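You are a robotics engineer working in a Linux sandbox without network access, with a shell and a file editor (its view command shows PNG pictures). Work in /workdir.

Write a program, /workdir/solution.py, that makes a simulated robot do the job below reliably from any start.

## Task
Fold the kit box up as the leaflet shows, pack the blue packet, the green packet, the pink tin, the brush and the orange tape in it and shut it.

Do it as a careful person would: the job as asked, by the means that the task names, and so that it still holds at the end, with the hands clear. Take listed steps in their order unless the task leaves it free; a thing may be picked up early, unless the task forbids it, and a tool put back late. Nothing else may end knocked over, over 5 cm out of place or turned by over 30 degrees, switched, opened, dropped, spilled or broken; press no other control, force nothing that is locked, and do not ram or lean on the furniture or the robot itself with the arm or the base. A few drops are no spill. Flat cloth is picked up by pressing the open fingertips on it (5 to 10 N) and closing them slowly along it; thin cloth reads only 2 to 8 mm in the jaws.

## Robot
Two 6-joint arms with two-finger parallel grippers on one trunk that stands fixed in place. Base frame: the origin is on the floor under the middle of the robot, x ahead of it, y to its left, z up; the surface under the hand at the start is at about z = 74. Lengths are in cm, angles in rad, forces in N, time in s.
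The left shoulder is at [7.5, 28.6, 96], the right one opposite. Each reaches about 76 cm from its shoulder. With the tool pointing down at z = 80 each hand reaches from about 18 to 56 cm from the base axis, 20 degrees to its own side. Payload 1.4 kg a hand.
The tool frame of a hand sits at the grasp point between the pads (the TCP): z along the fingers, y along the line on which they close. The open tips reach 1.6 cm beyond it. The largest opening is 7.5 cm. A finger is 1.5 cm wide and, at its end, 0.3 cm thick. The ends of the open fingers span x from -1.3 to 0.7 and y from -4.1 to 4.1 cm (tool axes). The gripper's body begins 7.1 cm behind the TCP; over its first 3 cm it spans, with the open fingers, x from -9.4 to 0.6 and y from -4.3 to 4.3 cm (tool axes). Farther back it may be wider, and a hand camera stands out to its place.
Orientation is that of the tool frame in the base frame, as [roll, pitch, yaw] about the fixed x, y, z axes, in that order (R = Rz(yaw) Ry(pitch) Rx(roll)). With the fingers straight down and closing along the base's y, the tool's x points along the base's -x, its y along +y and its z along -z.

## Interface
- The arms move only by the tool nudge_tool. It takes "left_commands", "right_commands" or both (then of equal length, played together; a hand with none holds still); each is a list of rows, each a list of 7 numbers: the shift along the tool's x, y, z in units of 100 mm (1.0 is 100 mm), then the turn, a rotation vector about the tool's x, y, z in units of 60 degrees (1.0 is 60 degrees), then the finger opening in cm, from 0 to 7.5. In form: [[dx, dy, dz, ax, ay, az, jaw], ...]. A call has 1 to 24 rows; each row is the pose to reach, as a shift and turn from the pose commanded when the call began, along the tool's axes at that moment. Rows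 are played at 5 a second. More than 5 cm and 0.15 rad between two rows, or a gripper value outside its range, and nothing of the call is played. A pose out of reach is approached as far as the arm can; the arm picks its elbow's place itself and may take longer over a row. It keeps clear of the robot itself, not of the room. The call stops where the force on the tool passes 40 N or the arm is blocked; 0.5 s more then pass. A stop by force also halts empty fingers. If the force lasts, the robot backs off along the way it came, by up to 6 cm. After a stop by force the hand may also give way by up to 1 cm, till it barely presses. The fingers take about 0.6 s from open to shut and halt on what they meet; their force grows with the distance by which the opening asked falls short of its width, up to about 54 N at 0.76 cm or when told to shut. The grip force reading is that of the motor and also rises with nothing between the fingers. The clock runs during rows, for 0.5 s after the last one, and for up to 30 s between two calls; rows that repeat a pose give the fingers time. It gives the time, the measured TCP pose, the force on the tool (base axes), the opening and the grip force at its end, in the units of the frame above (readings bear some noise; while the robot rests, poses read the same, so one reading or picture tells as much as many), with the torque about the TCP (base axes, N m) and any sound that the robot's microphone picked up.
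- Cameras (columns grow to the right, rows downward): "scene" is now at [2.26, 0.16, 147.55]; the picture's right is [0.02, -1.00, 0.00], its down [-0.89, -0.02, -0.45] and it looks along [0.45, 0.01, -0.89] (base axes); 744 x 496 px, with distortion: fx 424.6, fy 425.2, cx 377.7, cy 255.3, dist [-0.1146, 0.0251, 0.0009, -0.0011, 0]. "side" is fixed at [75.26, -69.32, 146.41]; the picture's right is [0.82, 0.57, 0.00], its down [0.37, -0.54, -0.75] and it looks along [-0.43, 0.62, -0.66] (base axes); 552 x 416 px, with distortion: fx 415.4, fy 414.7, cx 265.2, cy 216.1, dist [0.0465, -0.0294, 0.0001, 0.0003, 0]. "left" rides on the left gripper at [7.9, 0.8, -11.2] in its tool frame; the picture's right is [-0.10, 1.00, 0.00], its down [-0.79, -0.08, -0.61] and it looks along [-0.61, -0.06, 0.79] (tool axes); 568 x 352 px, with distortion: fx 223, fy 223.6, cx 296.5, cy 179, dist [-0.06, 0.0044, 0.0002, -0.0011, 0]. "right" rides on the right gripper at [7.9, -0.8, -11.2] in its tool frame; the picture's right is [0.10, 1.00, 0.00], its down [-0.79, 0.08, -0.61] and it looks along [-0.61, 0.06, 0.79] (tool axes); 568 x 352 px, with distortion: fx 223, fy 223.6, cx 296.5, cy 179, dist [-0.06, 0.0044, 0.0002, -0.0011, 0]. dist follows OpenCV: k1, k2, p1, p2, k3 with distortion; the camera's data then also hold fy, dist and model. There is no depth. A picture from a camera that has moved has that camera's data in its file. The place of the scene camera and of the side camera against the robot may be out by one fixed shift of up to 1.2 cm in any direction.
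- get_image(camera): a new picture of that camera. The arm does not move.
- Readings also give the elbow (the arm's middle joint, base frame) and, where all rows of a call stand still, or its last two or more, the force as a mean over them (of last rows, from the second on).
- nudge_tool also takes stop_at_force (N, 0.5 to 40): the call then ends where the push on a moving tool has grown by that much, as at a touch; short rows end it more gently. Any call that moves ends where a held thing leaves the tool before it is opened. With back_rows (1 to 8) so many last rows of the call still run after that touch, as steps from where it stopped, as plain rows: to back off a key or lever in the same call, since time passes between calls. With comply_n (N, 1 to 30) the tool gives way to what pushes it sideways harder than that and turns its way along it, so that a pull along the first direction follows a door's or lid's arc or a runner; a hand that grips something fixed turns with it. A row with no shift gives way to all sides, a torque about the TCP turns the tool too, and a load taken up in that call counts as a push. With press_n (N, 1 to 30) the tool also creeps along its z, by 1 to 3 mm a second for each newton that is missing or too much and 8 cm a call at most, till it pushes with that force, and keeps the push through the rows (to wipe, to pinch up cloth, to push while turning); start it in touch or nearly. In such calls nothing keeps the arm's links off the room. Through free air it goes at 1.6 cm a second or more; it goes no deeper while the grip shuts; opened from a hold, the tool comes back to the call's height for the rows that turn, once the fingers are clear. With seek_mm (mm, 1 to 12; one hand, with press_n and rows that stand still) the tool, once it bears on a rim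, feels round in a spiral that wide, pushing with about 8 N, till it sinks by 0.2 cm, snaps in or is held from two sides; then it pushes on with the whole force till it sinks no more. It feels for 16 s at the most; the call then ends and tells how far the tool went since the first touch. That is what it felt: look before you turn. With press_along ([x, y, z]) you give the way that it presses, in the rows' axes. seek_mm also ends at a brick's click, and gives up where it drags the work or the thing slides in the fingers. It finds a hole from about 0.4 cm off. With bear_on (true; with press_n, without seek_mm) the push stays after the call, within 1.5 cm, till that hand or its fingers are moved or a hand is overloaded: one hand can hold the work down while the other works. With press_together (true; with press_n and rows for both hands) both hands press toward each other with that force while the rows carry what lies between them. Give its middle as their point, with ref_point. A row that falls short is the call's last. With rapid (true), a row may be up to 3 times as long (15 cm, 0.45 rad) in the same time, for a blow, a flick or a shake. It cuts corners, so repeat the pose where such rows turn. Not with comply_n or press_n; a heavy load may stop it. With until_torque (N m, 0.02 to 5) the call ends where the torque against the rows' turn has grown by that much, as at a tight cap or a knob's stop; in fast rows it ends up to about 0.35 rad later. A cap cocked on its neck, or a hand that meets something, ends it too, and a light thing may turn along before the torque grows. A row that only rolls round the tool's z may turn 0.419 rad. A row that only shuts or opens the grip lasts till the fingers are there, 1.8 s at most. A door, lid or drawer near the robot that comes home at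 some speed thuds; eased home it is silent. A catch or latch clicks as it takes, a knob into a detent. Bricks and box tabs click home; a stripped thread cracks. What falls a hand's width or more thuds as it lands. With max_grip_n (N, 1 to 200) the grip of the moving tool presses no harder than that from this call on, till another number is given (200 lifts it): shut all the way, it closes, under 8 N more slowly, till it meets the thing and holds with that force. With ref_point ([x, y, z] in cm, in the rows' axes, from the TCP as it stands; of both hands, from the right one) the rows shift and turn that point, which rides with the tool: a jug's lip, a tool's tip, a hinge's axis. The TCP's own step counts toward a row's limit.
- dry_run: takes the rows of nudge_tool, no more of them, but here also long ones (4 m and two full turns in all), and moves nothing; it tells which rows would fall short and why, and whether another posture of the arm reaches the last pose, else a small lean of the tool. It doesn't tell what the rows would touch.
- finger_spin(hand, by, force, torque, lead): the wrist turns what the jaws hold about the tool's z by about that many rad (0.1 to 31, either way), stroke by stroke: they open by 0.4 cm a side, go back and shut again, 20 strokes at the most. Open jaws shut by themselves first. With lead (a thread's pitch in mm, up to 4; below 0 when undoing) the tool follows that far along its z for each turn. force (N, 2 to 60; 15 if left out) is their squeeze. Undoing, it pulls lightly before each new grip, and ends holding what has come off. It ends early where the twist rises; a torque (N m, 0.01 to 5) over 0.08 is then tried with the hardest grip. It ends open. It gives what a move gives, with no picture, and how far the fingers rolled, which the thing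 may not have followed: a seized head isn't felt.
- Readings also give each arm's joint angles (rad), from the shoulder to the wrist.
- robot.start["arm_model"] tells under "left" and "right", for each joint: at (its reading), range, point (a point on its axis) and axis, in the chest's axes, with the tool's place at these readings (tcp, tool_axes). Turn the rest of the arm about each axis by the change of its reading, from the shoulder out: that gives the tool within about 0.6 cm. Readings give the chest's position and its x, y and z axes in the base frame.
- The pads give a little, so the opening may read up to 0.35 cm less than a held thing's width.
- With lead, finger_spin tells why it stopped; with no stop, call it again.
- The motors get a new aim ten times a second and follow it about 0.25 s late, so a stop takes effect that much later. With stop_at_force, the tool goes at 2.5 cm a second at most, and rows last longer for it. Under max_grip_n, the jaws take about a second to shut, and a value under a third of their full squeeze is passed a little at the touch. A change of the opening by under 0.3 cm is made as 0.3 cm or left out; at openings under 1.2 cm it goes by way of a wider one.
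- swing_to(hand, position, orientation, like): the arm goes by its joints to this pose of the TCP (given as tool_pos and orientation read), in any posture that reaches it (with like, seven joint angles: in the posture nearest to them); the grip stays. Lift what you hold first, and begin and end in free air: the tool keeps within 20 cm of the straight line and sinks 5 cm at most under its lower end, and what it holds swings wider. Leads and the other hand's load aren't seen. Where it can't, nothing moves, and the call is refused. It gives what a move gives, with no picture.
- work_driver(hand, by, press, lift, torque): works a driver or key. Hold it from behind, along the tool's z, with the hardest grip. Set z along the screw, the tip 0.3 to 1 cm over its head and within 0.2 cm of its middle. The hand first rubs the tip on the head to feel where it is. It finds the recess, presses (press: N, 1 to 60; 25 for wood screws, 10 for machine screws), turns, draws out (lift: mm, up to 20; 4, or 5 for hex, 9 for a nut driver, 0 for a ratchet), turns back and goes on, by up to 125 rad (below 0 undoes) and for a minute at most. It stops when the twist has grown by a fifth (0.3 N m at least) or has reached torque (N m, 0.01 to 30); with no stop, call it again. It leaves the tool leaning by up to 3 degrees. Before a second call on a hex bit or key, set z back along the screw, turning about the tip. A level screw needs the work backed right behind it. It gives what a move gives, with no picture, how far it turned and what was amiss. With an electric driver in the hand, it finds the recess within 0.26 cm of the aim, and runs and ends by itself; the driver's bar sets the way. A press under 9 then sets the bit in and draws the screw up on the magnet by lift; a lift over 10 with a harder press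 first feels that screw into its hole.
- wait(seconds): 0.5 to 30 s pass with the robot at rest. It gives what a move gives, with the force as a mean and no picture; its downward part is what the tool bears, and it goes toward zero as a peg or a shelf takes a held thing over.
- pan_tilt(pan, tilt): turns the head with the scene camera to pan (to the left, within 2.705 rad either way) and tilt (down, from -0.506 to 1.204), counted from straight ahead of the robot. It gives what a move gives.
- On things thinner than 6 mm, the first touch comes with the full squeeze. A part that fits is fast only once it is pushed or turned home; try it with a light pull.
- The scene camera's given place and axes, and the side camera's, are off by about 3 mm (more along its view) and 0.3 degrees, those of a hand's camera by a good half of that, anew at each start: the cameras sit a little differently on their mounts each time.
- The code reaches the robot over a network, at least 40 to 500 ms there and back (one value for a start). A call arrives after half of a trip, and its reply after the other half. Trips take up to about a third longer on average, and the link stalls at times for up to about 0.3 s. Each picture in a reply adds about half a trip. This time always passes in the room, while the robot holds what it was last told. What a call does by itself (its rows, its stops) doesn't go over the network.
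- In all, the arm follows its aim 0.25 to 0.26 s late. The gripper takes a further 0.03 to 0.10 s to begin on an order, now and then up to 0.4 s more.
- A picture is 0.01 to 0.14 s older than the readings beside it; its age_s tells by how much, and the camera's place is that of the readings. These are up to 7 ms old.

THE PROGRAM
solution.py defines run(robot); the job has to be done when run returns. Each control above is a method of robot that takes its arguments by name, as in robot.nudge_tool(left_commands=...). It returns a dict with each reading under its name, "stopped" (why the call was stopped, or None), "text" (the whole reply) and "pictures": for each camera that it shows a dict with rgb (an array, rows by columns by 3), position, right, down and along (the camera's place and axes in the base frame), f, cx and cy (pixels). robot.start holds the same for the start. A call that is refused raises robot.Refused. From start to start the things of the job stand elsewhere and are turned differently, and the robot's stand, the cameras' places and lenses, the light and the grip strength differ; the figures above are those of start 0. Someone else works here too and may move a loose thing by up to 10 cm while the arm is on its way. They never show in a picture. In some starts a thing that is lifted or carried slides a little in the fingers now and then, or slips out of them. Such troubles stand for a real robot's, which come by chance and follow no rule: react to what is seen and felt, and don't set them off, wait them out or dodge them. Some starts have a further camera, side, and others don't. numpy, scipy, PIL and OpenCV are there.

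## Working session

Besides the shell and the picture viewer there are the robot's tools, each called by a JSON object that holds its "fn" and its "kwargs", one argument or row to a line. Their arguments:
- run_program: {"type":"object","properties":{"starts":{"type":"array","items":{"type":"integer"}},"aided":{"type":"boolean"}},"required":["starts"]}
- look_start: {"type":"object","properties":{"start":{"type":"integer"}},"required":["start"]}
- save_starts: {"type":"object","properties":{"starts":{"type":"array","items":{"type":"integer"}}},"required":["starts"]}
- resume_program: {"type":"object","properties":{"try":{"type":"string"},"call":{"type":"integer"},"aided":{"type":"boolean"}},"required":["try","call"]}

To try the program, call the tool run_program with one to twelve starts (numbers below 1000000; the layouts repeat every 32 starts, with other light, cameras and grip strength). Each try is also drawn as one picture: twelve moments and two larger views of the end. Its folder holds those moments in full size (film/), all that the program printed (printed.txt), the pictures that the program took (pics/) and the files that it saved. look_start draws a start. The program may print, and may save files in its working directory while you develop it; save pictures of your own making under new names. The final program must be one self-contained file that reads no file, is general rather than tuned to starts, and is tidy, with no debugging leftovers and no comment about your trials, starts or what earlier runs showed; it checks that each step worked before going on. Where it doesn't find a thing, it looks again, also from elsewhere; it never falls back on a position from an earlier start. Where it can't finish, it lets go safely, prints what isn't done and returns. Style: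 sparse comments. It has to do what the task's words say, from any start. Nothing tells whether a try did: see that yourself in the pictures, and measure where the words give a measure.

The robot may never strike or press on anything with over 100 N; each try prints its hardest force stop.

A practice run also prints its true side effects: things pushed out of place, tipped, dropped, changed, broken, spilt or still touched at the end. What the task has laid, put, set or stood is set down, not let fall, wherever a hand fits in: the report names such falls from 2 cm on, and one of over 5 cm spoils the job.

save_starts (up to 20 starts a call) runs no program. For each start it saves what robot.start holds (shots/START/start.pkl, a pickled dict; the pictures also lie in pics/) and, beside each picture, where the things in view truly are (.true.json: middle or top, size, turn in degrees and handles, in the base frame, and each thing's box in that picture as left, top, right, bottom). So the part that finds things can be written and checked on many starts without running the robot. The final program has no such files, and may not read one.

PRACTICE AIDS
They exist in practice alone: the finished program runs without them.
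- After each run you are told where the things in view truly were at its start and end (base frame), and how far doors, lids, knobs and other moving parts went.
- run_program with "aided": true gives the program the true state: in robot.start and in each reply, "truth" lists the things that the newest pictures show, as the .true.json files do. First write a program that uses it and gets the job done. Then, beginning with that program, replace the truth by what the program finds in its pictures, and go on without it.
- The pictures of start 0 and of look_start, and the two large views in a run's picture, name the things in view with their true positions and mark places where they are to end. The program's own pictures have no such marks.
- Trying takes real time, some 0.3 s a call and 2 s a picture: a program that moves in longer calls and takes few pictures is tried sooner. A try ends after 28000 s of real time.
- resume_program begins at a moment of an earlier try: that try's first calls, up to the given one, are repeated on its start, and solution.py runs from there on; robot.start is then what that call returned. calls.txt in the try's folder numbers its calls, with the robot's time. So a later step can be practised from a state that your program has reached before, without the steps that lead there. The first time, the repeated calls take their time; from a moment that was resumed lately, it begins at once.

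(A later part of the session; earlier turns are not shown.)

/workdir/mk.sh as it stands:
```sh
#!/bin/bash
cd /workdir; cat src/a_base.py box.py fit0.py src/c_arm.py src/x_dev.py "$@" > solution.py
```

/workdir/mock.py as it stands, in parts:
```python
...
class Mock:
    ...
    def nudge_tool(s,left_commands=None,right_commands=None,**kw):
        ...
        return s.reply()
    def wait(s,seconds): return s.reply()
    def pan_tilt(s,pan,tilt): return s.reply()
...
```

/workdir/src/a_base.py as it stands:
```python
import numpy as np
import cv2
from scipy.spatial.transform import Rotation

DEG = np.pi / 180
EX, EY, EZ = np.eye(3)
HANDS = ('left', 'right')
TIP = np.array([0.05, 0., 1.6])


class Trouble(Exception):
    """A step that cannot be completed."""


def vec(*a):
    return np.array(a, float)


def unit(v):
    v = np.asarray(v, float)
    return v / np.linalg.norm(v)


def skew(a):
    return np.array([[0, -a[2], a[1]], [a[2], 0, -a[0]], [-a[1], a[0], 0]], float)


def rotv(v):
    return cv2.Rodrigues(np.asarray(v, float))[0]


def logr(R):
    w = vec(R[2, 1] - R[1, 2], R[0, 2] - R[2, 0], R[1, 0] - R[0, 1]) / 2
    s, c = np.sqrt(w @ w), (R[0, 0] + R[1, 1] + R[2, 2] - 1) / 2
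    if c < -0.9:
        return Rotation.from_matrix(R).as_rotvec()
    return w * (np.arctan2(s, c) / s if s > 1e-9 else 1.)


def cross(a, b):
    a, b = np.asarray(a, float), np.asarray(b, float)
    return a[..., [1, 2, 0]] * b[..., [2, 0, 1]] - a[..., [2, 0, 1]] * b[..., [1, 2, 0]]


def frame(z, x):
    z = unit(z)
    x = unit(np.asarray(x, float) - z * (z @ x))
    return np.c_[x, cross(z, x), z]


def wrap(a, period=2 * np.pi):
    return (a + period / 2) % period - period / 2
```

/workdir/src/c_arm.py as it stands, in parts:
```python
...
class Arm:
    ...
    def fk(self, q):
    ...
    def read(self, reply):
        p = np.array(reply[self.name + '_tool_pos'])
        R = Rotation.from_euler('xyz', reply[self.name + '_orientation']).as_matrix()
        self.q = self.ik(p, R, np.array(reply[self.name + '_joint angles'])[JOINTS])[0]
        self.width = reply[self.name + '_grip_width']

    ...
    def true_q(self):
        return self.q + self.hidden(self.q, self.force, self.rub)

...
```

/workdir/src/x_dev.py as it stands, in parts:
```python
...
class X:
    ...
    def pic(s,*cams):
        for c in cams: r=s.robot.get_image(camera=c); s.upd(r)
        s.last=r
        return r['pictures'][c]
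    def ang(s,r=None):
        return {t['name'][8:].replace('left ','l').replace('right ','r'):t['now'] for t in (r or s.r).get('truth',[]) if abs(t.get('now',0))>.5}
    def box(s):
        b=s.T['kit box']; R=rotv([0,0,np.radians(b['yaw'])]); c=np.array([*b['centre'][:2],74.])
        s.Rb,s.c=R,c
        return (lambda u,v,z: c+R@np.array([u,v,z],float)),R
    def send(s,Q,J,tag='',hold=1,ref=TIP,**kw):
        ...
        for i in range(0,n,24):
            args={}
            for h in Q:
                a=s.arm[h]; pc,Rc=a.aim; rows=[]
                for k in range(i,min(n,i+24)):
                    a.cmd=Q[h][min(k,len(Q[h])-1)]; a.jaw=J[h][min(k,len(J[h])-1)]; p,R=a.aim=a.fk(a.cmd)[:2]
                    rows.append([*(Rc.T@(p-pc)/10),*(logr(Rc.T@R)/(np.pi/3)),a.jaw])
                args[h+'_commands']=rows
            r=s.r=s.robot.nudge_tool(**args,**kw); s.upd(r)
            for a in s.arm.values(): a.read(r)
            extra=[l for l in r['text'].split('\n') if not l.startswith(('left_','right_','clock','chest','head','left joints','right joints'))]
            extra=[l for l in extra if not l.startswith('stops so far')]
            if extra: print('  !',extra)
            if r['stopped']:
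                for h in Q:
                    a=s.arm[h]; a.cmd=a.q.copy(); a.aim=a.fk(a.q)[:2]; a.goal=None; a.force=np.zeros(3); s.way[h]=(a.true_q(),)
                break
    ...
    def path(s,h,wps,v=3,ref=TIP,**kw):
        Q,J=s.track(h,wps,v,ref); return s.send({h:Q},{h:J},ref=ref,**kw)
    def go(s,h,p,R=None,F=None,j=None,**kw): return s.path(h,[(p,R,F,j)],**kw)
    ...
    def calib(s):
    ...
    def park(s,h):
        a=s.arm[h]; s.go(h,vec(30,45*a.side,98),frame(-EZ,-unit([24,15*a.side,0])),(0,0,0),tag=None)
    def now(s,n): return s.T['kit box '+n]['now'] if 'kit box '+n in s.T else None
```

```bash
cd /workdir; cat > e8.py <<'EOF'
def run(robot):
    x=X(robot); x.calib(); x.park('left')
    J=7; d=1.4; L=5.05; G,P,r0=11,13,-5
    B,Rb=x.box(); D=lambda *a:Rb@vec(*a)
    def st(r):
        w=d*np.cos(r*DEG)+np.sqrt(L*L-(d*np.sin(r*DEG))**2); r=r*DEG; R=frame(D(-np.sin(r),0,-np.cos(r)),D(0,-1,0))
        return B(-10.15+d,0,.3)+R@vec(0,w/2,0),R,vec(0,0,-P)
    p,R,F=st(r0)
    x.go('right',p+5*EZ,R,j=J,tag=None); x.path('right',[(p+.7*EZ,),(p,),(None,None,F)],v=.3,tag='land')
    x.arm['right'].jaw=0
    x.go('right',p,R,F,j=0,tag='pinch',max_grip_n=G,hold=3)
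    x.path('right',[st(r) for r in (0,10,20)],v=.8,tag='roll')
    x.arm['right'].jaw=7.5; x.go('right',None,None,(0,0,-3),tag='open',hold=2,j=7.5,max_grip_n=200)
    x.go('right',B(-13,0,7),st(5)[1],(0,0,0),tag='off')
    R=frame(D(.7,0,-1),D(0,-1,0))
    x.go('right',B(-17,0,6),R,j=0,tag=None)
    RL=frame(D(.35,-.55,-.8),D(-1,0,0))
    x.go('left',B(2,4,16),RL,j=0,tag=None); x.path('left',[(B(2,4,1),),(B(2,4,.3),),(None,None,(0,0,-12))],v=1)
    x.path('right',[(B(-17,0,1.5),),(B(-16,0,.45),),(B(-14.3,0,.45),)],v=.5,tag='under')
    def arc(a,rho=4.2,f=2.5):
        c,s=np.cos(a*DEG),np.sin(a*DEG); return B(-10.15-rho*c-.45*s,0,.15+rho*s-.45*c),None,D(f*s,0,f*c)
    x.path('right',[arc(15),arc(25),arc(40)],v=.5,tag='a40')
    x.path('right',[arc(20,f=0),(B(-15.5,0,.6),)],v=.5,tag='back',hold=3)
    x.path('right',[(B(-14.3,0,.6),)]+[arc(a) for a in (25,40,60)],v=.5,tag='a60')
    x.path('right',[arc(40,f=0),arc(15,f=0)],v=.7,tag='back',hold=3)
    for A in (75,90,105,120,135):
        x.path('right',[arc(a) for a in range(30,A+1,15)],v=.7,tag=f'a{A}')
        x.path('right',[arc(a,f=0) for a in range(A,25,-15)],v=1,tag='back',hold=3)
    print(x.ang(robot.wait(seconds=10)))
    x.pic('right','scene','side')
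    print(x.ang(robot.wait(seconds=30)))
EOF
./mk.sh e8.py; python3 mock.py 27 2>&1 | grep -i "short\|error\|calls\|line"
```

```text
calls 32
```

{"fn": "run_program", "kwargs": {
  "starts": [27],
  "aided": true
}}

```text
start 27: the program ran to its end; ended at 139 s after 43 calls; force stops 0; side effects: wj kit is still touched; picture: runs/013_start27/film.png
truly, at the start (base frame, cm): kit box middle [44.3, -5.6, 74.1], turned 5.0 degrees; blue packet middle [36.0, -42.2, 74.9], turned -77.0 degrees; kit box inside top [44.3, -5.4, 74.3], turned 5.0 degrees; green packet middle [52.5, -47.4, 74.9], turned 61.0 degrees; pink tin middle [57.8, -34.0, 74.8], turned 19.0 degrees; brush middle [42.0, 37.0, 74.9], turned -46.0 degrees; orange tape middle [62.8, 32.6, 74.9], turned -150.0 degrees; kit box lid flap middle [41.6, 28.0, 74.1], turned to 0.0 degrees (shut 90.0, open 0.0); kit box left lid wing middle [30.8, 16.7, 74.1], turned to 0.0 degrees (shut 90.0, open 0.0); kit box lid middle [42.5, 17.3, 74.1], turned to 0.0 degrees (shut 90.0, open 0.0); kit box left front ear middle [32.6, -18.3, 74.1], turned to -0.0 degrees (shut 90.0, open 0.0); kit box inner wall middle [45.7, -23.0, 74.1], turned to -0.0 degrees (shut 90.0, open 0.0); kit box right lid wing middle [54.1, 18.6, 74.1], turned to 0.0 degrees (shut 90.0, open 0.0); kit box wall top middle [45.4, -20.1, 74.1], turned to -0.0 degrees (shut 90.0, open 0.0); kit box left back ear middle [30.7, 5.1, 74.1], turned to 0.0 degrees (shut 90.0, open 0.0)
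truly, at the end (base frame, cm): kit box middle [44.3, -5.7, 74.1], turned 5.0 degrees; blue packet middle [36.0, -42.2, 74.9], turned -77.0 degrees; kit box inside top [44.3, -5.5, 74.3], turned 5.0 degrees; green packet middle [52.5, -47.4, 74.9], turned 61.0 degrees; pink tin middle [57.8, -34.0, 74.8], turned 19.0 degrees; brush middle [42.0, 37.0, 74.9], turned -46.0 degrees; orange tape middle [62.8, 32.6, 74.9], turned -150.0 degrees; kit box back wall middle [43.4, 6.0, 74.1], turned to 0.1 degrees (shut 90.0, open 0.0); kit box left side middle [31.7, -6.7, 74.5], turned to 7.0 degrees (shut 90.0, open 0.0); kit box right side middle [57.0, -4.7, 74.2], turned to 0.1 degrees (shut 90.0, open 0.0); kit box left front ear middle [32.6, -18.4, 74.5], turned to -0.0 degrees (shut 90.0, open 0.0); kit box right back ear middle [56.1, 6.9, 74.2], turned to 0.1 degrees (shut 90.0, open 0.0); kit box left back ear middle [30.8, 4.9, 74.5], turned to 0.0 degrees (shut 90.0, open 0.0); kit box front wall middle [45.2, -17.4, 74.2], turned to 0.0 degrees (shut 90.0, open 0.0); kit box lid middle [42.5, 17.1, 74.1], turned to -0.0 degrees (shut 90.0, open 0.0); kit box wall top middle [45.5, -20.3, 74.2], turned to -0.0 degrees (shut 90.0, open 0.0)
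truly, parts that move: kit box lid flap turns from 90 (shut) to 0 (open) degrees: 0 at the start, 0 to 0 on the way, 0 at the end; kit box left lid wing turns from 90 (shut) to 0 (open) degrees: 0 at the start, 0 to 0 on the way, 0 at the end; kit box lid turns from 90 (shut) to 0 (open) degrees: 0 at the start, 0 to 0 on the way, -0 at the end; kit box left front ear turns from 90 (shut) to 0 (open) degrees: -0 at the start, -0 to -0 on the way, -0 at the end; kit box inner wall turns from 90 (shut) to 0 (open) degrees: -0 at the start, -0 to -0 on the way, -0 at the end; kit box right lid wing turns from 90 (shut) to 0 (open) degrees: 0 at the start, 0 to 0 on the way, 0 at the end; kit box wall top turns from 90 (shut) to 0 (open) degrees: -0 at the start, -0 to -0 on the way, -0 at the end; kit box left back ear turns from 90 (shut) to 0 (open) degrees: 0 at the start, 0 to 0 on the way, 0 at the end
cal left 4 [-1.05 -0.42  0.3  -0.03 -1.5   4.94] [-0.11 -0.03  0.05] 0.04
cal right 4 [-1.53  0.23 -0.46  0.5  -2.51  2.33] [-0.28 -0.16  0.09] 0.09
land r [-12.06   0.15  -0.1 ] e [-0.11  0.15 -0.12] F [  0.6  -0.5 -12.2] w 7.06 {}
pinch r [-11.84   0.14  -0.11] e [ 0.12  0.14 -0.13] F [  0.4  -0.5 -12.2] w 6.3 {}
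roll r [-11.76   0.07   1.3 ] e [-0.03  0.07 -0.08] F [  0.8  -0.3 -12.3] w 5.94 {'lside': 27.0}
open r [-12.41   0.08   1.64] e [-0.68  0.08  0.25] F [ 0.9 -0.5 -4.2] w 7.49 {'lside': 7.0}
off r [-13.12   0.05   7.2 ] e [-0.12  0.05  0.2 ] F [ 0.2 -0.2 -0.5] w 7.49 {'lside': 7.0}
 l [1.88 3.79 0.66] e [-0.12 -0.21  0.36] F [  0.7   0.4 -12.2] w 0.0 {'lside': 7.0}
  ! ["right hand out of reach, approached as far as the arm can: row 7 (row 7: the arm would meet the robot's body; short by 0.4 cm and 0.0 rad)"]
under r [-17.18   0.08   2.9 ] e [-2.88  0.08  2.45] F [ 33.3  -0.8 -32.4] w 0.0 {'lside': 7.0}
a40 r [-16.13  -0.29   5.79] e [-2.48 -0.29  3.28] F [ 37.2  -0.3 -31.2] w 0.0 {'lside': 7.0}
  ! ["right hand out of reach, approached as far as the arm can: row 3 (row 3: the arm would meet the robot's body; short by 0.3 cm and 0.0 rad)"]
back r [-17.11  -0.8    3.92] e [-1.61 -0.8   3.32] F [ 26.3   1.2 -26.2] w 0.0 {'lside': 7.0}
a60 r [-13.63  -0.15   7.54] e [-0.99 -0.15  3.98] F [ 24.9   1.4 -21.5] w 0.0 {'lside': 7.0}
back r [-16.26  -0.66   3.85] e [-1.94 -0.66  3.05] F [ 26.1   0.8 -25.5] w 0.0 {'lside': 7.0}
a75 r [-12.77  -0.38   8.07] e [-1.1  -0.38  3.98] F [ 25.9   1.2 -22.3] w 0.0 {'lside': 7.0}
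back r [-15.89  -0.62   4.91] e [-1.88 -0.62  3.05] F [ 24.7   1.  -23.9] w 0.0 {'lside': 7.0}
a90 r [-11.82  -0.53   8.02] e [-1.22 -0.53  3.67] F [ 24.    1.2 -20.7] w 0.0 {'lside': 7.0}
back r [-16.04  -0.57   4.96] e [-2.03 -0.57  3.1 ] F [ 26.6   0.9 -25.7] w 0.0 {'lside': 7.0}
a105 r [-10.68  -0.26   8.01] e [-1.18 -0.26  3.69] F [ 22.7   0.9 -20. ] w 0.0 {'lside': 7.0}
back r [-15.97  -0.58   5.02] e [-1.96 -0.58  3.16] F [ 26.2   0.9 -25.4] w 0.0 {'lside': 7.0}
a120 r [-9.69 -0.4   7.45] e [-1.25 -0.4   3.44] F [ 20.2   0.8 -18.2] w 0.0 {'lside': 7.0}
back r [-15.95  -0.58   4.89] e [-1.94 -0.58  3.03] F [ 25.8   0.8 -25.1] w 0.0 {'lside': 7.0}
a135 r [-9.12 -0.46  6.65] e [-1.62 -0.46  3.21] F [ 20.2   0.6 -18.6] w 0.0 {'lside': 7.0}
back r [-15.99  -0.64   4.89] e [-1.97 -0.64  3.03] F [ 26.    0.8 -25.2] w 0.0 {'lside': 7.0}
{'lside': 7.0}
{'lside': 7.0}
```

```bash
cd /workdir; python3 - <<'EOF'
s=open('src/x_dev.py').read()
s=s.replace("""            r=s.r=s.robot.nudge_tool(**args,**kw)""","""            t=s.robot.dry_run(**args)['text']
            if not hasattr(s,'seen'): s.seen=1; print(t)
            if 'short' in t and 'no row' not in t: print('  DRY',t); raise Trouble(t)
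            r=s.r=s.robot.nudge_tool(**args,**kw)""")
open('src/x_dev.py','w').write(s)
s=open('mock.py').read()
s=s.replace("    def wait(","    def dry_run(s,**k): return dict(text='ok')\n    def wait(")
open('mock.py','w').write(s)
EOF
cat > e9.py <<'EOF'
def run(robot):
    x=X(robot); x.calib(); x.park('left')
    J=7; d=1.4; L=5.05; G,P,r0=11,13,-5; V=-5
    B,Rb=x.box(); D=lambda *a:Rb@vec(*a)
    def st(r):
        w=d*np.cos(r*DEG)+np.sqrt(L*L-(d*np.sin(r*DEG))**2); r=r*DEG; R=frame(D(np.sin(r),0,-np.cos(r)),D(0,1,0))
        return B(10.15-d,V,.3)+R@vec(0,w/2,0),R,vec(0,0,-P)
    p,R,F=st(r0)
    x.go('right',p+8*EZ,st(10)[1],j=J,tag=None); x.path('right',[(p+.7*EZ,R),(p,),(None,None,F)],v=.5,tag='land')
    x.arm['right'].jaw=0
    x.go('right',p,R,F,j=0,tag='pinch',max_grip_n=G,hold=3)
    x.path('right',[st(r) for r in (0,10,20,30,40,50)],v=.8,tag='roll')
    x.arm['right'].jaw=7.5; x.go('right',None,None,(0,0,-3),tag='open',hold=2,j=7.5,max_grip_n=200)
    x.go('right',st(50)[0]+D(-4,0,5),None,(0,0,0),tag='off')
    R=frame(D(.3,0.2,-1),D(0,1,0))
    x.go('right',B(15.5,V,7),R,j=0,tag=None)
    RL=frame(D(.2,-.6,-.8),D(-1,0,0))
    x.go('left',B(-5,4,16),RL,j=0,tag=None); x.path('left',[(B(-5,4,1),),(B(-5,4,.3),),(None,None,(0,0,-12))],v=1)
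    x.go('right',B(15.5,V,1.5),v=1,tag='behind')
    x.path('right',[(B(14.3,V,1.8),),(B(13,V,3),),(B(11.8,V,3.5),)],v=.4,tag='a')
    x.go('right',B(15,V,3),v=1,tag='back',hold=3)
    for u,z in ((10.5,3.5),(9.3,3.5),(8.3,3.2),(7.5,2.8),(7,2.1),(6.5,1.5),(6.3,.9)):
        x.path('right',[(B(10.8,V,3.5),),(B(u,V,z),)],v=.5,tag=f'u{u}')
        x.path('right',[(B(10.8,V,4),),(B(15,V,3),)],v=1,tag='back',hold=3)
    print(x.ang(robot.wait(seconds=10)))
    x.pic('right','scene','side')
    print(x.ang(robot.wait(seconds=30)))
EOF
./mk.sh e9.py; python3 mock.py 12 2>&1 | grep -i "short\|error\|calls\|line"
```

```text
calls 35
```

{"fn": "run_program", "kwargs": {
  "starts": [12],
  "aided": true
}}

```text
start 12: the program ran to its end; ended at 165 s after 79 calls; force stops 0; side effects: wj kit is still touched; picture: runs/014_start12/film.png
truly, at the start (base frame, cm): kit box middle [40.5, -7.0, 74.1], turned 1.0 degrees; blue packet middle [65.3, -30.3, 74.9], turned -83.0 degrees; kit box inside top [40.5, -6.9, 74.3], turned 1.0 degrees; green packet middle [30.5, -34.2, 74.9], turned -124.0 degrees; pink tin middle [51.6, -34.0, 74.8], turned 94.0 degrees; brush middle [43.1, 39.7, 74.9], turned -75.0 degrees; orange tape middle [44.0, 49.0, 74.9], turned 101.0 degrees; kit box lid flap middle [39.8, 26.7, 74.1], turned to 0.0 degrees (shut 90.0, open 0.0); clamp bar middle [55.0, -74.0, 74.5], turned 0.0 degrees; kit box left lid wing middle [28.3, 16.0, 74.1], turned to 0.0 degrees (shut 90.0, open 0.0); kit box inner wall middle [40.8, -24.5, 74.1], turned to -0.0 degrees (shut 90.0, open 0.0); kit box lid middle [40.0, 15.9, 74.1], turned to 0.0 degrees (shut 90.0, open 0.0); kit box wall top middle [40.7, -21.6, 74.1], turned to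 -0.0 degrees (shut 90.0, open 0.0); kit box left front ear middle [28.0, -19.0, 74.1], turned to -0.0 degrees (shut 90.0, open 0.0); kit box front wall middle [40.7, -18.7, 74.1], turned to -0.0 degrees (shut 90.0, open 0.0); kit box right lid wing middle [51.7, 16.5, 74.1], turned to 0.0 degrees (shut 90.0, open 0.0)
truly, at the end (base frame, cm): kit box middle [37.3, -7.3, 74.1], turned -5.0 degrees; blue packet middle [65.3, -30.3, 74.9], turned -83.0 degrees; kit box inside top [37.3, -7.1, 74.3], turned -5.0 degrees; green packet middle [30.5, -34.2, 74.9], turned -124.0 degrees; pink tin middle [51.6, -34.0, 74.8], turned 94.0 degrees; brush middle [43.1, 39.7, 74.9], turned -75.0 degrees; orange tape middle [44.0, 49.0, 74.9], turned 101.0 degrees; kit box right side middle [50.0, -8.4, 74.4], turned to 5.3 degrees (shut 90.0, open 0.0); kit box back wall middle [38.3, 4.4, 74.1], turned to 0.1 degrees (shut 90.0, open 0.0); kit box right front ear middle [49.0, -20.1, 74.4], turned to -0.0 degrees (shut 90.0, open 0.0); kit box left side middle [24.6, -6.3, 74.2], turned to 0.1 degrees (shut 90.0, open 0.0); kit box left back ear middle [25.6, 5.4, 74.2], turned to 0.2 degrees (shut 90.0, open 0.0); kit box front wall middle [36.3, -19.0, 74.1], turned to -0.0 degrees (shut 90.0, open 0.0); kit box right back ear middle [50.9, 3.3, 74.4], turned to -0.0 degrees (shut 90.0, open 0.0); kit box left front ear middle [23.7, -18.0, 74.2], turned to 0.0 degrees (shut 90.0, open 0.0); kit box lid middle [39.2, 15.5, 74.2], turned to -0.0 degrees (shut 90.0, open 0.0)
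truly, parts that move: kit box lid flap turns from 90 (shut) to 0 (open) degrees: 0 at the start, 0 to 0 on the way, 0 at the end; kit box left lid wing turns from 90 (shut) to 0 (open) degrees: 0 at the start, 0 to 0 on the way, 0 at the end; kit box inner wall turns from 90 (shut) to 0 (open) degrees: -0 at the start, -0 to -0 on the way, 0 at the end; kit box lid turns from 90 (shut) to 0 (open) degrees: 0 at the start, 0 to 0 on the way, -0 at the end; kit box wall top turns from 90 (shut) to 0 (open) degrees: -0 at the start, -0 to -0 on the way, 0 at the end; kit box left front ear turns from 90 (shut) to 0 (open) degrees: -0 at the start, -0 to -0 on the way, 0 at the end; kit box front wall turns from 90 (shut) to 0 (open) degrees: -0 at the start, -0 to -0 on the way, -0 at the end; kit box right lid wing turns from 90 (shut) to 0 (open) degrees: 0 at the start, 0 to 0.1 on the way, 0.1 at the end
every row is in reach
cal left 4 [ 1.41 -1.95  1.64 -2.75  2.37 -0.13] [-0.1  -0.15 -0.02] 0.07
cal right 4 [-0.47 -0.14 -0.14 -0.16 -0.31  1.89] [ 0.1   0.04 -0.03] 0.03
land r [11.94 -5.13  0.07] e [-0.01 -0.13  0.05] F [ -0.1   0.1 -12.6] w 7.06 {}
pinch r [12.75 -5.16 -0.09] e [ 0.79 -0.15 -0.11] F [ -0.9   0.  -11.7] w 4.82 {}
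  ! ['stopped in row 23 (right hand): the arm was blocked (hand on something outside); the commanded pose is now the measured one']
roll r [ 8.96 -5.71  0.18] e [ 0. -0. -0.] F [ 1.8  0.7 -1.6] w 0.0 {'rside': 5.1}
open r [11.09 -5.38  2.97] e [2.14 0.33 2.8 ] F [ 3.7  1.9 -9.8] w 7.43 {'rside': 5.1}
off r [ 6.09 -5.04  7.16] e [-0.53 -0.04 -0.38] F [ 3.3  1.  -2.6] w 7.51 {'rside': 5.2}
 l [-5.75  3.43  0.79] e [-0.75 -0.57  0.49] F [ 0.4  3.6 -9.4] w 0.0 {'rside': 5.2}
behind r [15.02 -4.99  0.65] e [-0.48  0.01 -0.85] F [-0.4 -0.7  1.9] w 0.0 {'rside': 5.2}
a r [11.47 -5.05  2.62] e [-0.33 -0.05 -0.88] F [-0.8 -0.8  2.3] w 0.0 {'rside': 5.2}
back r [14.27 -5.08  2.14] e [-0.73 -0.08 -0.86] F [ 0.3 -0.3  1.5] w 0.0 {'rside': 5.2}
u10.5 r [10.17 -5.06  2.74] e [-0.33 -0.05 -0.76] F [-0.2 -0.3  0.8] w 0.0 {'rside': 5.2}
back r [14.19 -5.17  2.14] e [-0.81 -0.17 -0.86] F [ 0.3 -0.1  1.2] w 0.0 {'rside': 5.2}
u9.3 r [ 8.95 -5.03  2.67] e [-0.35 -0.03 -0.83] F [-0.6 -0.7  2. ] w 0.0 {'rside': 5.2}
back r [14.2  -5.12  2.16] e [-0.8  -0.12 -0.84] F [ 0.2 -0.3  1.6] w 0.0 {'rside': 5.2}
u8.3 r [ 7.98 -5.02  2.54] e [-0.32 -0.02 -0.66] F [-0.9 -1.   2.9] w 0.0 {'rside': 5.2}
back r [14.3  -5.07  2.23] e [-0.7  -0.07 -0.77] F [ 0.3 -0.3  1.6] w 0.0 {'rside': 5.2}
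u7.5 r [ 7.19 -5.06  2.11] e [-0.31 -0.06 -0.69] F [-0.2 -0.3  0.8] w 0.0 {'rside': 5.2}
back r [14.24 -5.06  2.23] e [-0.76 -0.06 -0.77] F [ 0.5 -0.1  0.9] w 0.0 {'rside': 5.2}
u7 r [ 6.63 -5.08  1.48] e [-0.37 -0.08 -0.63] F [-0.9 -0.9  2.7] w 0.0 {'rside': 5.2}
back r [14.17 -5.02  2.18] e [-0.83 -0.02 -0.82] F [ 0.2 -0.5  1.8] w 0.0 {'rside': 5.2}
u6.5 r [ 6.17 -5.06  0.83] e [-0.33 -0.06 -0.67] F [-1.1 -1.1  3.2] w 0.0 {'rside': 5.2}
back r [14.21 -5.05  2.18] e [-0.79 -0.05 -0.82] F [-0.  -0.6  2.5] w 0.0 {'rside': 5.2}
u6.3 r [ 6.04 -5.11  0.34] e [-0.26 -0.11 -0.56] F [-0.2 -0.2  0.6] w 0.0 {'rside': 5.3}
back r [14.18 -5.15  2.21] e [-0.82 -0.15 -0.79] F [0.6 0.  0.9] w 0.0 {'rside': 5.3}
{'rside': 5.3}
{'rside': 5.3}
```

```bash
cd /workdir; cat >> src/x_dev.py <<'EOF'
    def resync(s,h):
        a=s.arm[h]; p,R=a.fk(a.q)[:2]; t=s.r['clock']; q=a.q.copy()
        r=s.r=s.robot.swing_to(hand=h,position=list(p),orientation=list(Rotation.from_matrix(R).as_euler('xyz')),like=list(np.insert(a.q,2,0)))
        a.read(r); a.cmd=q; a.aim=(p,R); a.goal=None; a.force=np.zeros(3); s.way[h]=(a.true_q(),); print('resync',r['clock']-t,(a.q-q)/DEG)
EOF
sed -i 's/    def wait(/    def swing_to(s,hand,position,orientation,like=None):\n        s.aim[hand]=np.array(position),Rotation.from_euler("xyz",orientation).as_matrix(); s.a[hand].q=s.a[hand].ik(*s.aim[hand],s.a[hand].q)[0]; return s.reply()\n    def wait(/' mock.py
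cat > e9.py <<'EOF'
def run(robot):
    x=X(robot); x.calib(); x.park('left'); x.resync('right')
    J=7; d=1.4; L=5.05; r0=-3; V=-5
    for G,P,N2 in ((11,15,3),(13,17,4),(10,17,4)):
        B,Rb=x.box(); D=lambda *a:Rb@vec(*a)
        def st(r,N2=N2):
            w=d*np.cos(r*DEG)+np.sqrt(L*L-(d*np.sin(r*DEG))**2); r=r*DEG; R=frame(D(np.sin(r),0,-np.cos(r)),D(0,1,0))
            return B(10.15-d,V,.3)+R@vec(0,w/2-3,0),R,D(-N2,0,-P)
        ref=TIP-vec(0,3,0)
        p,R,F=st(r0,0)
        x.go('right',p+8*EZ,st(10)[1],j=J,tag=None,ref=ref); x.path('right',[(p+.7*EZ,R),(p,),(None,None,F)],v=.5,tag='land',ref=ref)
        x.arm['right'].jaw=0
        x.go('right',*st(r0),j=0,tag='pinch',max_grip_n=G,hold=3,ref=ref); print(x.r['right_finger_force'])
        for r in (10,20,30,40,50):
            if x.r['right_grip_width']<5.2: break
            x.path('right',[st(r-5),st(r)],v=.8,tag=f'roll{r}',ref=ref,hold=0); print(x.r['right_wrist_torque'])
        x.arm['right'].jaw=7.5; x.go('right',None,None,(0,0,-3),tag='open',hold=2,j=7.5,max_grip_n=200,ref=ref)
        x.go('right',p+D(-1,0,5),None,(0,0,0),tag=None,ref=ref); x.go('right',p+D(0,0,9),st(15)[1],(0,0,0),tag='off',ref=ref); x.resync('right'); x.pic('right')
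        if (x.now('right side') or 0)>20: break
    else: return
    B,Rb=x.box()
    R=frame(D(.3,0.2,-1),D(0,1,0))
    x.go('right',B(15.5,V,7),R,j=0,tag=None)
    RL=frame(D(.2,-.6,-.8),D(-1,0,0))
    x.go('left',B(-5,4,16),RL,j=0,tag=None); x.path('left',[(B(-5,4,1),),(B(-5,4,.3),),(None,None,(0,0,-12))],v=1)
    x.go('right',B(15.5,V,1.5),v=1,tag='behind')
    x.path('right',[(B(14.3,V,1.8),),(B(13,V,3),),(B(11.8,V,3.5),)],v=.4,tag='a')
    x.go('right',B(15,V,3),v=1,tag='back',hold=3)
    for u,z in ((10.5,3.5),(9.3,3.5),(8.3,3.2),(7.5,2.8),(7,2.1),(6.5,1.5),(6.3,.9)):
        x.path('right',[(B(10.8,V,3.5),),(B(u,V,z),)],v=.5,tag=f'u{u}')
        x.path('right',[(B(10.8,V,4),),(B(15,V,3),)],v=1,tag='back',hold=3)
    print(x.ang(robot.wait(seconds=10)))
    x.pic('right','scene','side')
    print(x.ang(robot.wait(seconds=30)))
EOF
./mk.sh e9.py; python3 mock.py 12 2>&1 | grep -i "short\|error\|calls\|line"
```

```text
calls 31
```

{"fn": "run_program", "kwargs": {
  "starts": [12],
  "aided": true
}}

```text
start 12: the program ran to its end; ended at 94 s after 81 calls; force stops 0; side effects: none; picture: runs/015_start12/film.png
truly, at the start (base frame, cm): kit box middle [40.5, -7.0, 74.1], turned 1.0 degrees; blue packet middle [65.3, -30.3, 74.9], turned -83.0 degrees; kit box inside top [40.5, -6.9, 74.3], turned 1.0 degrees; green packet middle [30.5, -34.2, 74.9], turned -124.0 degrees; pink tin middle [51.6, -34.0, 74.8], turned 94.0 degrees; brush middle [43.1, 39.7, 74.9], turned -75.0 degrees; orange tape middle [44.0, 49.0, 74.9], turned 101.0 degrees; kit box lid flap middle [39.8, 26.7, 74.1], turned to 0.0 degrees (shut 90.0, open 0.0); clamp bar middle [55.0, -74.0, 74.5], turned 0.0 degrees; kit box left lid wing middle [28.3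, 16.0, 74.1], turned to 0.0 degrees (shut 90.0, open 0.0); kit box inner wall middle [40.8, -24.5, 74.1], turned to -0.0 degrees (shut 90.0, open 0.0); kit box lid middle [40.0, 15.9, 74.1], turned to 0.0 degrees (shut 90.0, open 0.0); kit box wall top middle [40.7, -21.6, 74.1], turned to -0.0 degrees (shut 90.0, open 0.0); kit box left front ear middle [28.0, -19.0, 74.1], turned to -0.0 degrees (shut 90.0, open 0.0); kit box front wall middle [40.7, -18.7, 74.1], turned to -0.0 degrees (shut 90.0, open 0.0); kit box right lid wing middle [51.7, 16.5, 74.1], turned to 0.0 degrees (shut 90.0, open 0.0)
truly, at the end (base frame, cm): kit box middle [39.6, -6.7, 74.1], turned -2.0 degrees; blue packet middle [65.3, -30.3, 74.9], turned -83.0 degrees; kit box inside top [39.6, -6.6, 74.3], turned -2.0 degrees; green packet middle [30.5, -34.2, 74.9], turned -124.0 degrees; pink tin middle [51.6, -34.0, 74.8], turned 94.0 degrees; brush middle [43.1, 39.7, 74.9], turned -75.0 degrees; orange tape middle [44.0, 49.0, 74.9], turned 101.0 degrees; kit box right side middle [52.3, -7.2, 74.6], turned to 10.8 degrees (shut 90.0, open 0.0); kit box right front ear middle [51.8, -19.0, 74.6], turned to 0.0 degrees (shut 90.0, open 0.0); kit box front wall middle [39.1, -18.4, 74.2], turned to 0.2 degrees (shut 90.0, open 0.0); kit box wall top middle [39.0, -21.3, 74.2], turned to -0.0 degrees (shut 90.0, open 0.0); kit box right back ear middle [52.7, 4.4, 74.6], turned to 0.0 degrees (shut 90.0, open 0.0); kit box inner wall middle [38.9, -24.2, 74.2], turned to -0.0 degrees (shut 90.0, open 0.0); kit box back wall middle [40.1, 5.0, 74.1], turned to 0.0 degrees (shut 90.0, open 0.0); kit box left side middle [26.9, -6.2, 74.2], turned to 0.0 degrees (shut 90.0, open 0.0);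 kit box left front ear middle [26.4, -17.9, 74.2], turned to 0.2 degrees (shut 90.0, open 0.0)
truly, parts that move: kit box lid flap turns from 90 (shut) to 0 (open) degrees: 0 at the start, 0 to 0 on the way, 0 at the end; kit box left lid wing turns from 90 (shut) to 0 (open) degrees: 0 at the start, 0 to 0 on the way, 0 at the end; kit box inner wall turns from 90 (shut) to 0 (open) degrees: -0 at the start, -0 to -0 on the way, -0 at the end; kit box lid turns from 90 (shut) to 0 (open) degrees: 0 at the start, 0 to 0 on the way, 0 at the end; kit box wall top turns from 90 (shut) to 0 (open) degrees: -0 at the start, -0 to -0 on the way, -0 at the end; kit box left front ear turns from 90 (shut) to 0 (open) degrees: -0 at the start, -0 to 0.2 on the way, 0.2 at the end; kit box front wall turns from 90 (shut) to 0 (open) degrees: -0 at the start, -0 to 0.2 on the way, 0.2 at the end; kit box right lid wing turns from 90 (shut) to 0 (open) degrees: 0 at the start, 0 to 0 on the way, 0 at the end
every row is in reach
cal left 4 [ 1.43 -1.89  1.59 -2.73  2.38 -0.13] [-0.09 -0.14 -0.03] 0.07
cal right 4 [-0.45 -0.11 -0.24 -0.07 -0.31  1.91] [0.12 0.03 0.  ] 0.04
resync 0.8999999999999986 [ 0.06  0.02 -0.09  0.01  0.1  -0.06]
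land r [ 8.95 -5.25  0.1 ] e [-0.03 -0.25 -0.19] F [  0.2   0.2 -13.8] w 7.06 {}
pinch r [ 9.   -5.18  0.1 ] e [ 0.02 -0.18 -0.19] F [ -3.2  -0.  -13.8] w 6.44 {}
8.8
roll10 r [ 8.81 -5.21  0.18] e [-0.15 -0.21 -0.16] F [ -3.1   0.1 -15.2] w 6.3 {'rside': 15.4}
[-0.01, 0.67, 0.18]
roll20 r [ 7.22 -5.3  -0.39] e [-1.69 -0.3  -0.75] F [ -1.9  -0.2 -13.7] w 2.03 {'rside': 0.8}
[0.03, 0.09, 0.02]
open r [ 9.71 -5.3   0.52] e [ 0.8  -0.3   0.16] F [-2.2 -0.2  0.3] w 7.49 {'rside': 0.8}
off r [ 8.91 -5.06  9.16] e [-0.06 -0.06 -0.13] F [0.1 0.1 0.1] w 7.51 {'rside': 0.8}
resync 0.8999999999999986 [ 0.06  0.05 -0.01  0.57  0.06 -0.06]
land r [ 8.94 -5.22  0.12] e [-0.03 -0.22 -0.17] F [  0.2   0.3 -16.4] w 6.95 {'rside': 0.8}
pinch r [ 8.89 -5.06  0.07] e [-0.09 -0.06 -0.22] F [ -4.1  -0.3 -15.9] w 6.35 {'rside': 0.8}
11.0
roll10 r [ 8.63 -5.18  0.03] e [-0.33 -0.18 -0.3 ] F [ -4.   -0.1 -16.2] w 6.26 {'rside': 16.6}
[0.02, 0.64, 0.18]
roll20 r [ 7.78 -5.22 -0.29] e [-1.13 -0.22 -0.65] F [ -3.3  -0.1 -16.7] w 3.65 {'rside': 8.1}
[0.06, 0.19, -0.01]
open r [ 9.62 -5.24  0.47] e [ 0.71 -0.24  0.11] F [-2.2 -0.4  0.5] w 7.43 {'rside': 8.1}
off r [ 8.8  -5.    8.97] e [-0.17  0.   -0.31] F [-0.2 -0.3  1.3] w 7.45 {'rside': 8.1}
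resync 0.7999999999999972 [ 0.07  0.07 -0.05  0.71  0.06  0.06]
land r [ 8.94 -5.19  0.11] e [-0.03 -0.19 -0.18] F [  0.4  -0.  -14.8] w 6.89 {'rside': 8.1}
pinch r [ 9.   -5.09  0.12] e [ 0.03 -0.09 -0.17] F [ -4.3  -0.2 -16.8] w 6.26 {'rside': 8.2}
7.8
roll10 r [ 8.74 -5.18  0.01] e [-0.22 -0.18 -0.33] F [ -4.2  -0.3 -16.1] w 5.8 {'rside': 23.1}
[0.08, 0.56, 0.09]
roll20 r [ 8.76 -5.25 -0.12] e [-0.15 -0.25 -0.48] F [ -4.8  -0.4 -15.3] w 4.72 {'rside': 23.8}
[-0.07, 0.4, 0.12]
open r [ 9.93 -5.25  0.52] e [ 1.02 -0.25  0.16] F [-2.  -0.  -0.8] w 7.49 {'rside': 10.8}
off r [ 8.73 -5.18  9.17] e [-0.25 -0.18 -0.12] F [-0.1  0.   0.6] w 7.51 {'rside': 10.8}
resync 0.8999999999999915 [ 0.13  0.03  0.01  0.42  0.17 -0.02]
```

```bash
cd /workdir; cat > e10.py <<'EOF'
def run(robot):
    x=X(robot); x.calib()
    B,Rb=x.box(); D=lambda *a:Rb@vec(*a)
    RL=frame(D(.1,-.35,-.9),D(-1,0,0))
    x.go('left',B(0,7,12),RL,j=0,tag=None); x.path('left',[(B(0,7,1),),(B(0,7,.3),),(None,None,(0,0,-15))],v=1)
    for lean,J,y in ((0,0,0),(20,4,2),(-20,4,-2)):
        l=lean*DEG; R=frame(D(np.sin(l),0.,-np.cos(l)),D(0,-1,0)); ref=TIP+vec(0,y,0)
        x.go('right',B(2,-11,4),R,(0,0,0),j=J,tag=None,ref=ref); x.path('right',[(B(2,-11,.3),),(None,None,(0,0,-7))],v=1,tag=f'lean{lean}',ref=ref)
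        for u in (7,-3,2): x.go('right',B(u,-11,.3),v=.5,tag='  drag',ref=ref)
        x.go('right',B(2,-11,4),R,(0,0,0),tag=None,ref=ref)
    x.go('right',B(8,-14,12),frame(-EZ,D(-1,0,0)),j=7.5,tag=None)
    x.go('left',B(0,7,.3),None,(0,0,-10),tag=None)
    for v in (10,4,7): x.go('left',B(0,v,.3),v=.5,tag='table')
    x.go('left',B(0,7,5),None,(0,0,0),tag=None); x.go('left',B(-4,16,14),tag=None); x.pic('right'); B,Rb=x.box()
    d=1.2; L=5.9; U=12.3
    def st(r):
        w=d*np.cos(r*DEG)+np.sqrt(L*L-(d*np.sin(r*DEG))**2); R=Rb@rotv(-EX*r*DEG)@frame(vec(.15,0,-1),-EX)
        return B(U,-8.8+d,.35)+R@vec(0,-w/2+3.5,0),R,D(0,0,-10)
    ref=TIP+vec(0,3.5,0); p,R,F=st(-3); p=p+R@vec(0,-.2,0)
    x.go('right',p+8*EZ,R,tag=None,ref=ref); x.path('right',[(p+.7*EZ,R),(p,),(None,None,F)],v=.5,tag='land',ref=ref)
    x.arm['right'].jaw=0
    x.go('right',*st(-3),j=0,tag='pinch',max_grip_n=6,hold=3,ref=ref); print(x.r['right_finger_force'])
    for r in (15,30,45): x.path('right',[st(r-7),st(r)],v=.8,tag=f'roll{r}',ref=ref,hold=0)
    x.arm['right'].jaw=7.5; x.go('right',None,None,(0,0,-3),tag='open',hold=2,j=7.5,max_grip_n=200,ref=ref)
    x.go('right',p+D(0,3,4),None,(0,0,0),tag=None,ref=ref); x.go('right',p+D(0,0,11),st(0)[1],(0,0,0),tag='off',ref=ref); x.pic('right'); B,Rb=x.box()
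    x.go('right',B(U,-16,9),frame(D(.2,.5,-1),D(-1,0,0)),j=0,tag=None)
    x.go('left',B(4,4,12),RL,j=0,tag=None); x.path('left',[(B(4,4,1),),(B(4,4,.3),),(None,None,(0,0,-10))],v=1,tag=None)
    x.path('right',[(B(U,-16,1),),(B(U,-13.5,1),),(B(U,-12,2.5),),(B(U,-10.5,3.5),)],v=.7,tag='a')
    x.go('right',B(U,-14,3),v=1,tag='back',hold=3)
    for v,z in ((-9.3,3.5),(-8,3.5),(-7,3.2),(-6,2.8),(-5.5,2.1),(-5,1.5),(-5,.9)):
        x.path('right',[(B(U,-9.5,3.5),),(B(U,v,z),)],v=.7,tag=f'v{v}')
        x.path('right',[(B(U,-9.5,4),),(B(U,-14,3),)],v=1,tag='back',hold=3)
    print(x.ang(robot.wait(seconds=10)))
    x.pic('right','scene','side')
    print(x.ang(robot.wait(seconds=30)))
EOF
./mk.sh e10.py; python3 mock.py 12 2>&1 | grep -i "short\|error\|calls\|line"
```

```text
  ik short right 0.29 [0.43 1.58 0.08 1.54 2.11 0.39]
  ik short right 1.91 [0.47 1.47 0.34 1.45 2.23 0.43]
  ik short right 3.45 [0.5  1.4  0.51 1.41 2.33 0.48]
  ik short right 2.89 [0.55 1.56 0.03 1.54 2.33 0.49]
  ik short right 8.5 [0.24 1.53 0.03 1.54 1.6  0.22]
  ik short right 30.46 [-0.03  2.06  0.03  1.54  1.07 -0.07]
  ik short right 7.38 [-0.03  1.43  0.53  1.38  1.06  0.01]
  ik short right 6.91 [0.01 1.43 0.53 1.37 1.04 0.05]
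  ik short right 7.12 [0.04 1.4  0.53 1.38 1.03 0.08]
  ik short right 7.16 [0.06 1.39 0.53 1.38 1.02 0.11]
  ik short right 2.8 [-0.01  1.44  0.39  1.46  1.03  0.06]
  ik short right 0.75 [0.08 1.42 0.42 1.39 1.02 0.17]
  ik short right 0.81 [0.08 1.4  0.45 1.37 1.02 0.17]
  ik short right 0.66 [0.07 1.52 0.18 1.52 1.02 0.17]
  ik short right 0.55 [-0.01  1.4   0.46  1.39  1.03  0.08]
  ik short right 0.12 [0.07 1.48 0.27 1.45 1.02 0.17]
  ik short right 0.14 [0.07 1.48 0.27 1.46 1.02 0.17]
  ik short right 0.25 [-0.01  1.62  0.03  1.54  1.03  0.08]
  ik short right 3.93 [0.08 1.67 0.03 1.54 1.02 0.17]
  ik short right 4.59 [0.12 1.68 0.03 1.54 1.03 0.22]
  ik short right 1.18 [0.08 1.57 0.07 1.54 1.03 0.19]
  ik short right 1.35 [-0.01  1.61  0.04  1.54  1.04  0.1 ]
  ik short right 4.11 [0.08 1.67 0.03 1.54 1.04 0.19]
  ik short right 5.0 [0.15 1.68 0.03 1.54 1.04 0.26]
  ik short right 1.5 [0.08 1.59 0.05 1.54 1.05 0.22]
  ik short right 1.66 [-0.    1.6   0.05  1.54  1.06  0.12]
  ik short right 3.21 [0.08 1.65 0.03 1.54 1.06 0.21]
  ik short right 4.47 [0.16 1.68 0.03 1.54 1.06 0.3 ]
  ik short right 1.53 [0.09 1.58 0.05 1.54 1.07 0.24]
  ik short right 1.65 [0.   1.6  0.05 1.54 1.08 0.15]
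  ik short right 3.17 [0.09 1.64 0.03 1.54 1.08 0.24]
  ik short right 4.36 [0.17 1.68 0.03 1.52 1.08 0.34]
  ik short right 1.49 [0.09 1.58 0.05 1.54 1.09 0.27]
  ik short right 1.57 [0.01 1.6  0.05 1.54 1.1  0.17]
  ik short right 3.43 [0.09 1.65 0.03 1.54 1.1  0.26]
  ik short right 4.71 [0.18 1.7  0.03 1.52 1.1  0.36]
  ik short right 2.45 [0.1  1.41 0.38 1.45 1.11 0.29]
  ik short right 2.91 [0.01 1.43 0.39 1.46 1.13 0.2 ]
calls 62
```

```bash
cd /workdir; sed -i 's/frame(vec(.15,0,-1),-EX)/frame(vec(.6,0,-1),-EX)/; s/return B(U,-8.8+d,.35)/return B(U,-8.8+d,.65)/; s/frame(D(.2,.5,-1),D(-1,0,0))/frame(D(.6,.5,-1),D(-1,0,0))/; s/frame(-EZ,D(-1,0,0)),j=7.5/frame(D(.5,0,-1),D(-1,0,0)),j=7.5/; s/U=12.3/U=13/; s/(B(U,-16,1),),(B(U,-13.5,1),)/(B(U,-16,1.1),),(B(U,-13.5,1.1),)/' e10.py; ./mk.sh e10.py; python3 mock.py 12 2>&1 | grep -i "short\|error\|calls\|line" | head
```

```text
calls 61
```

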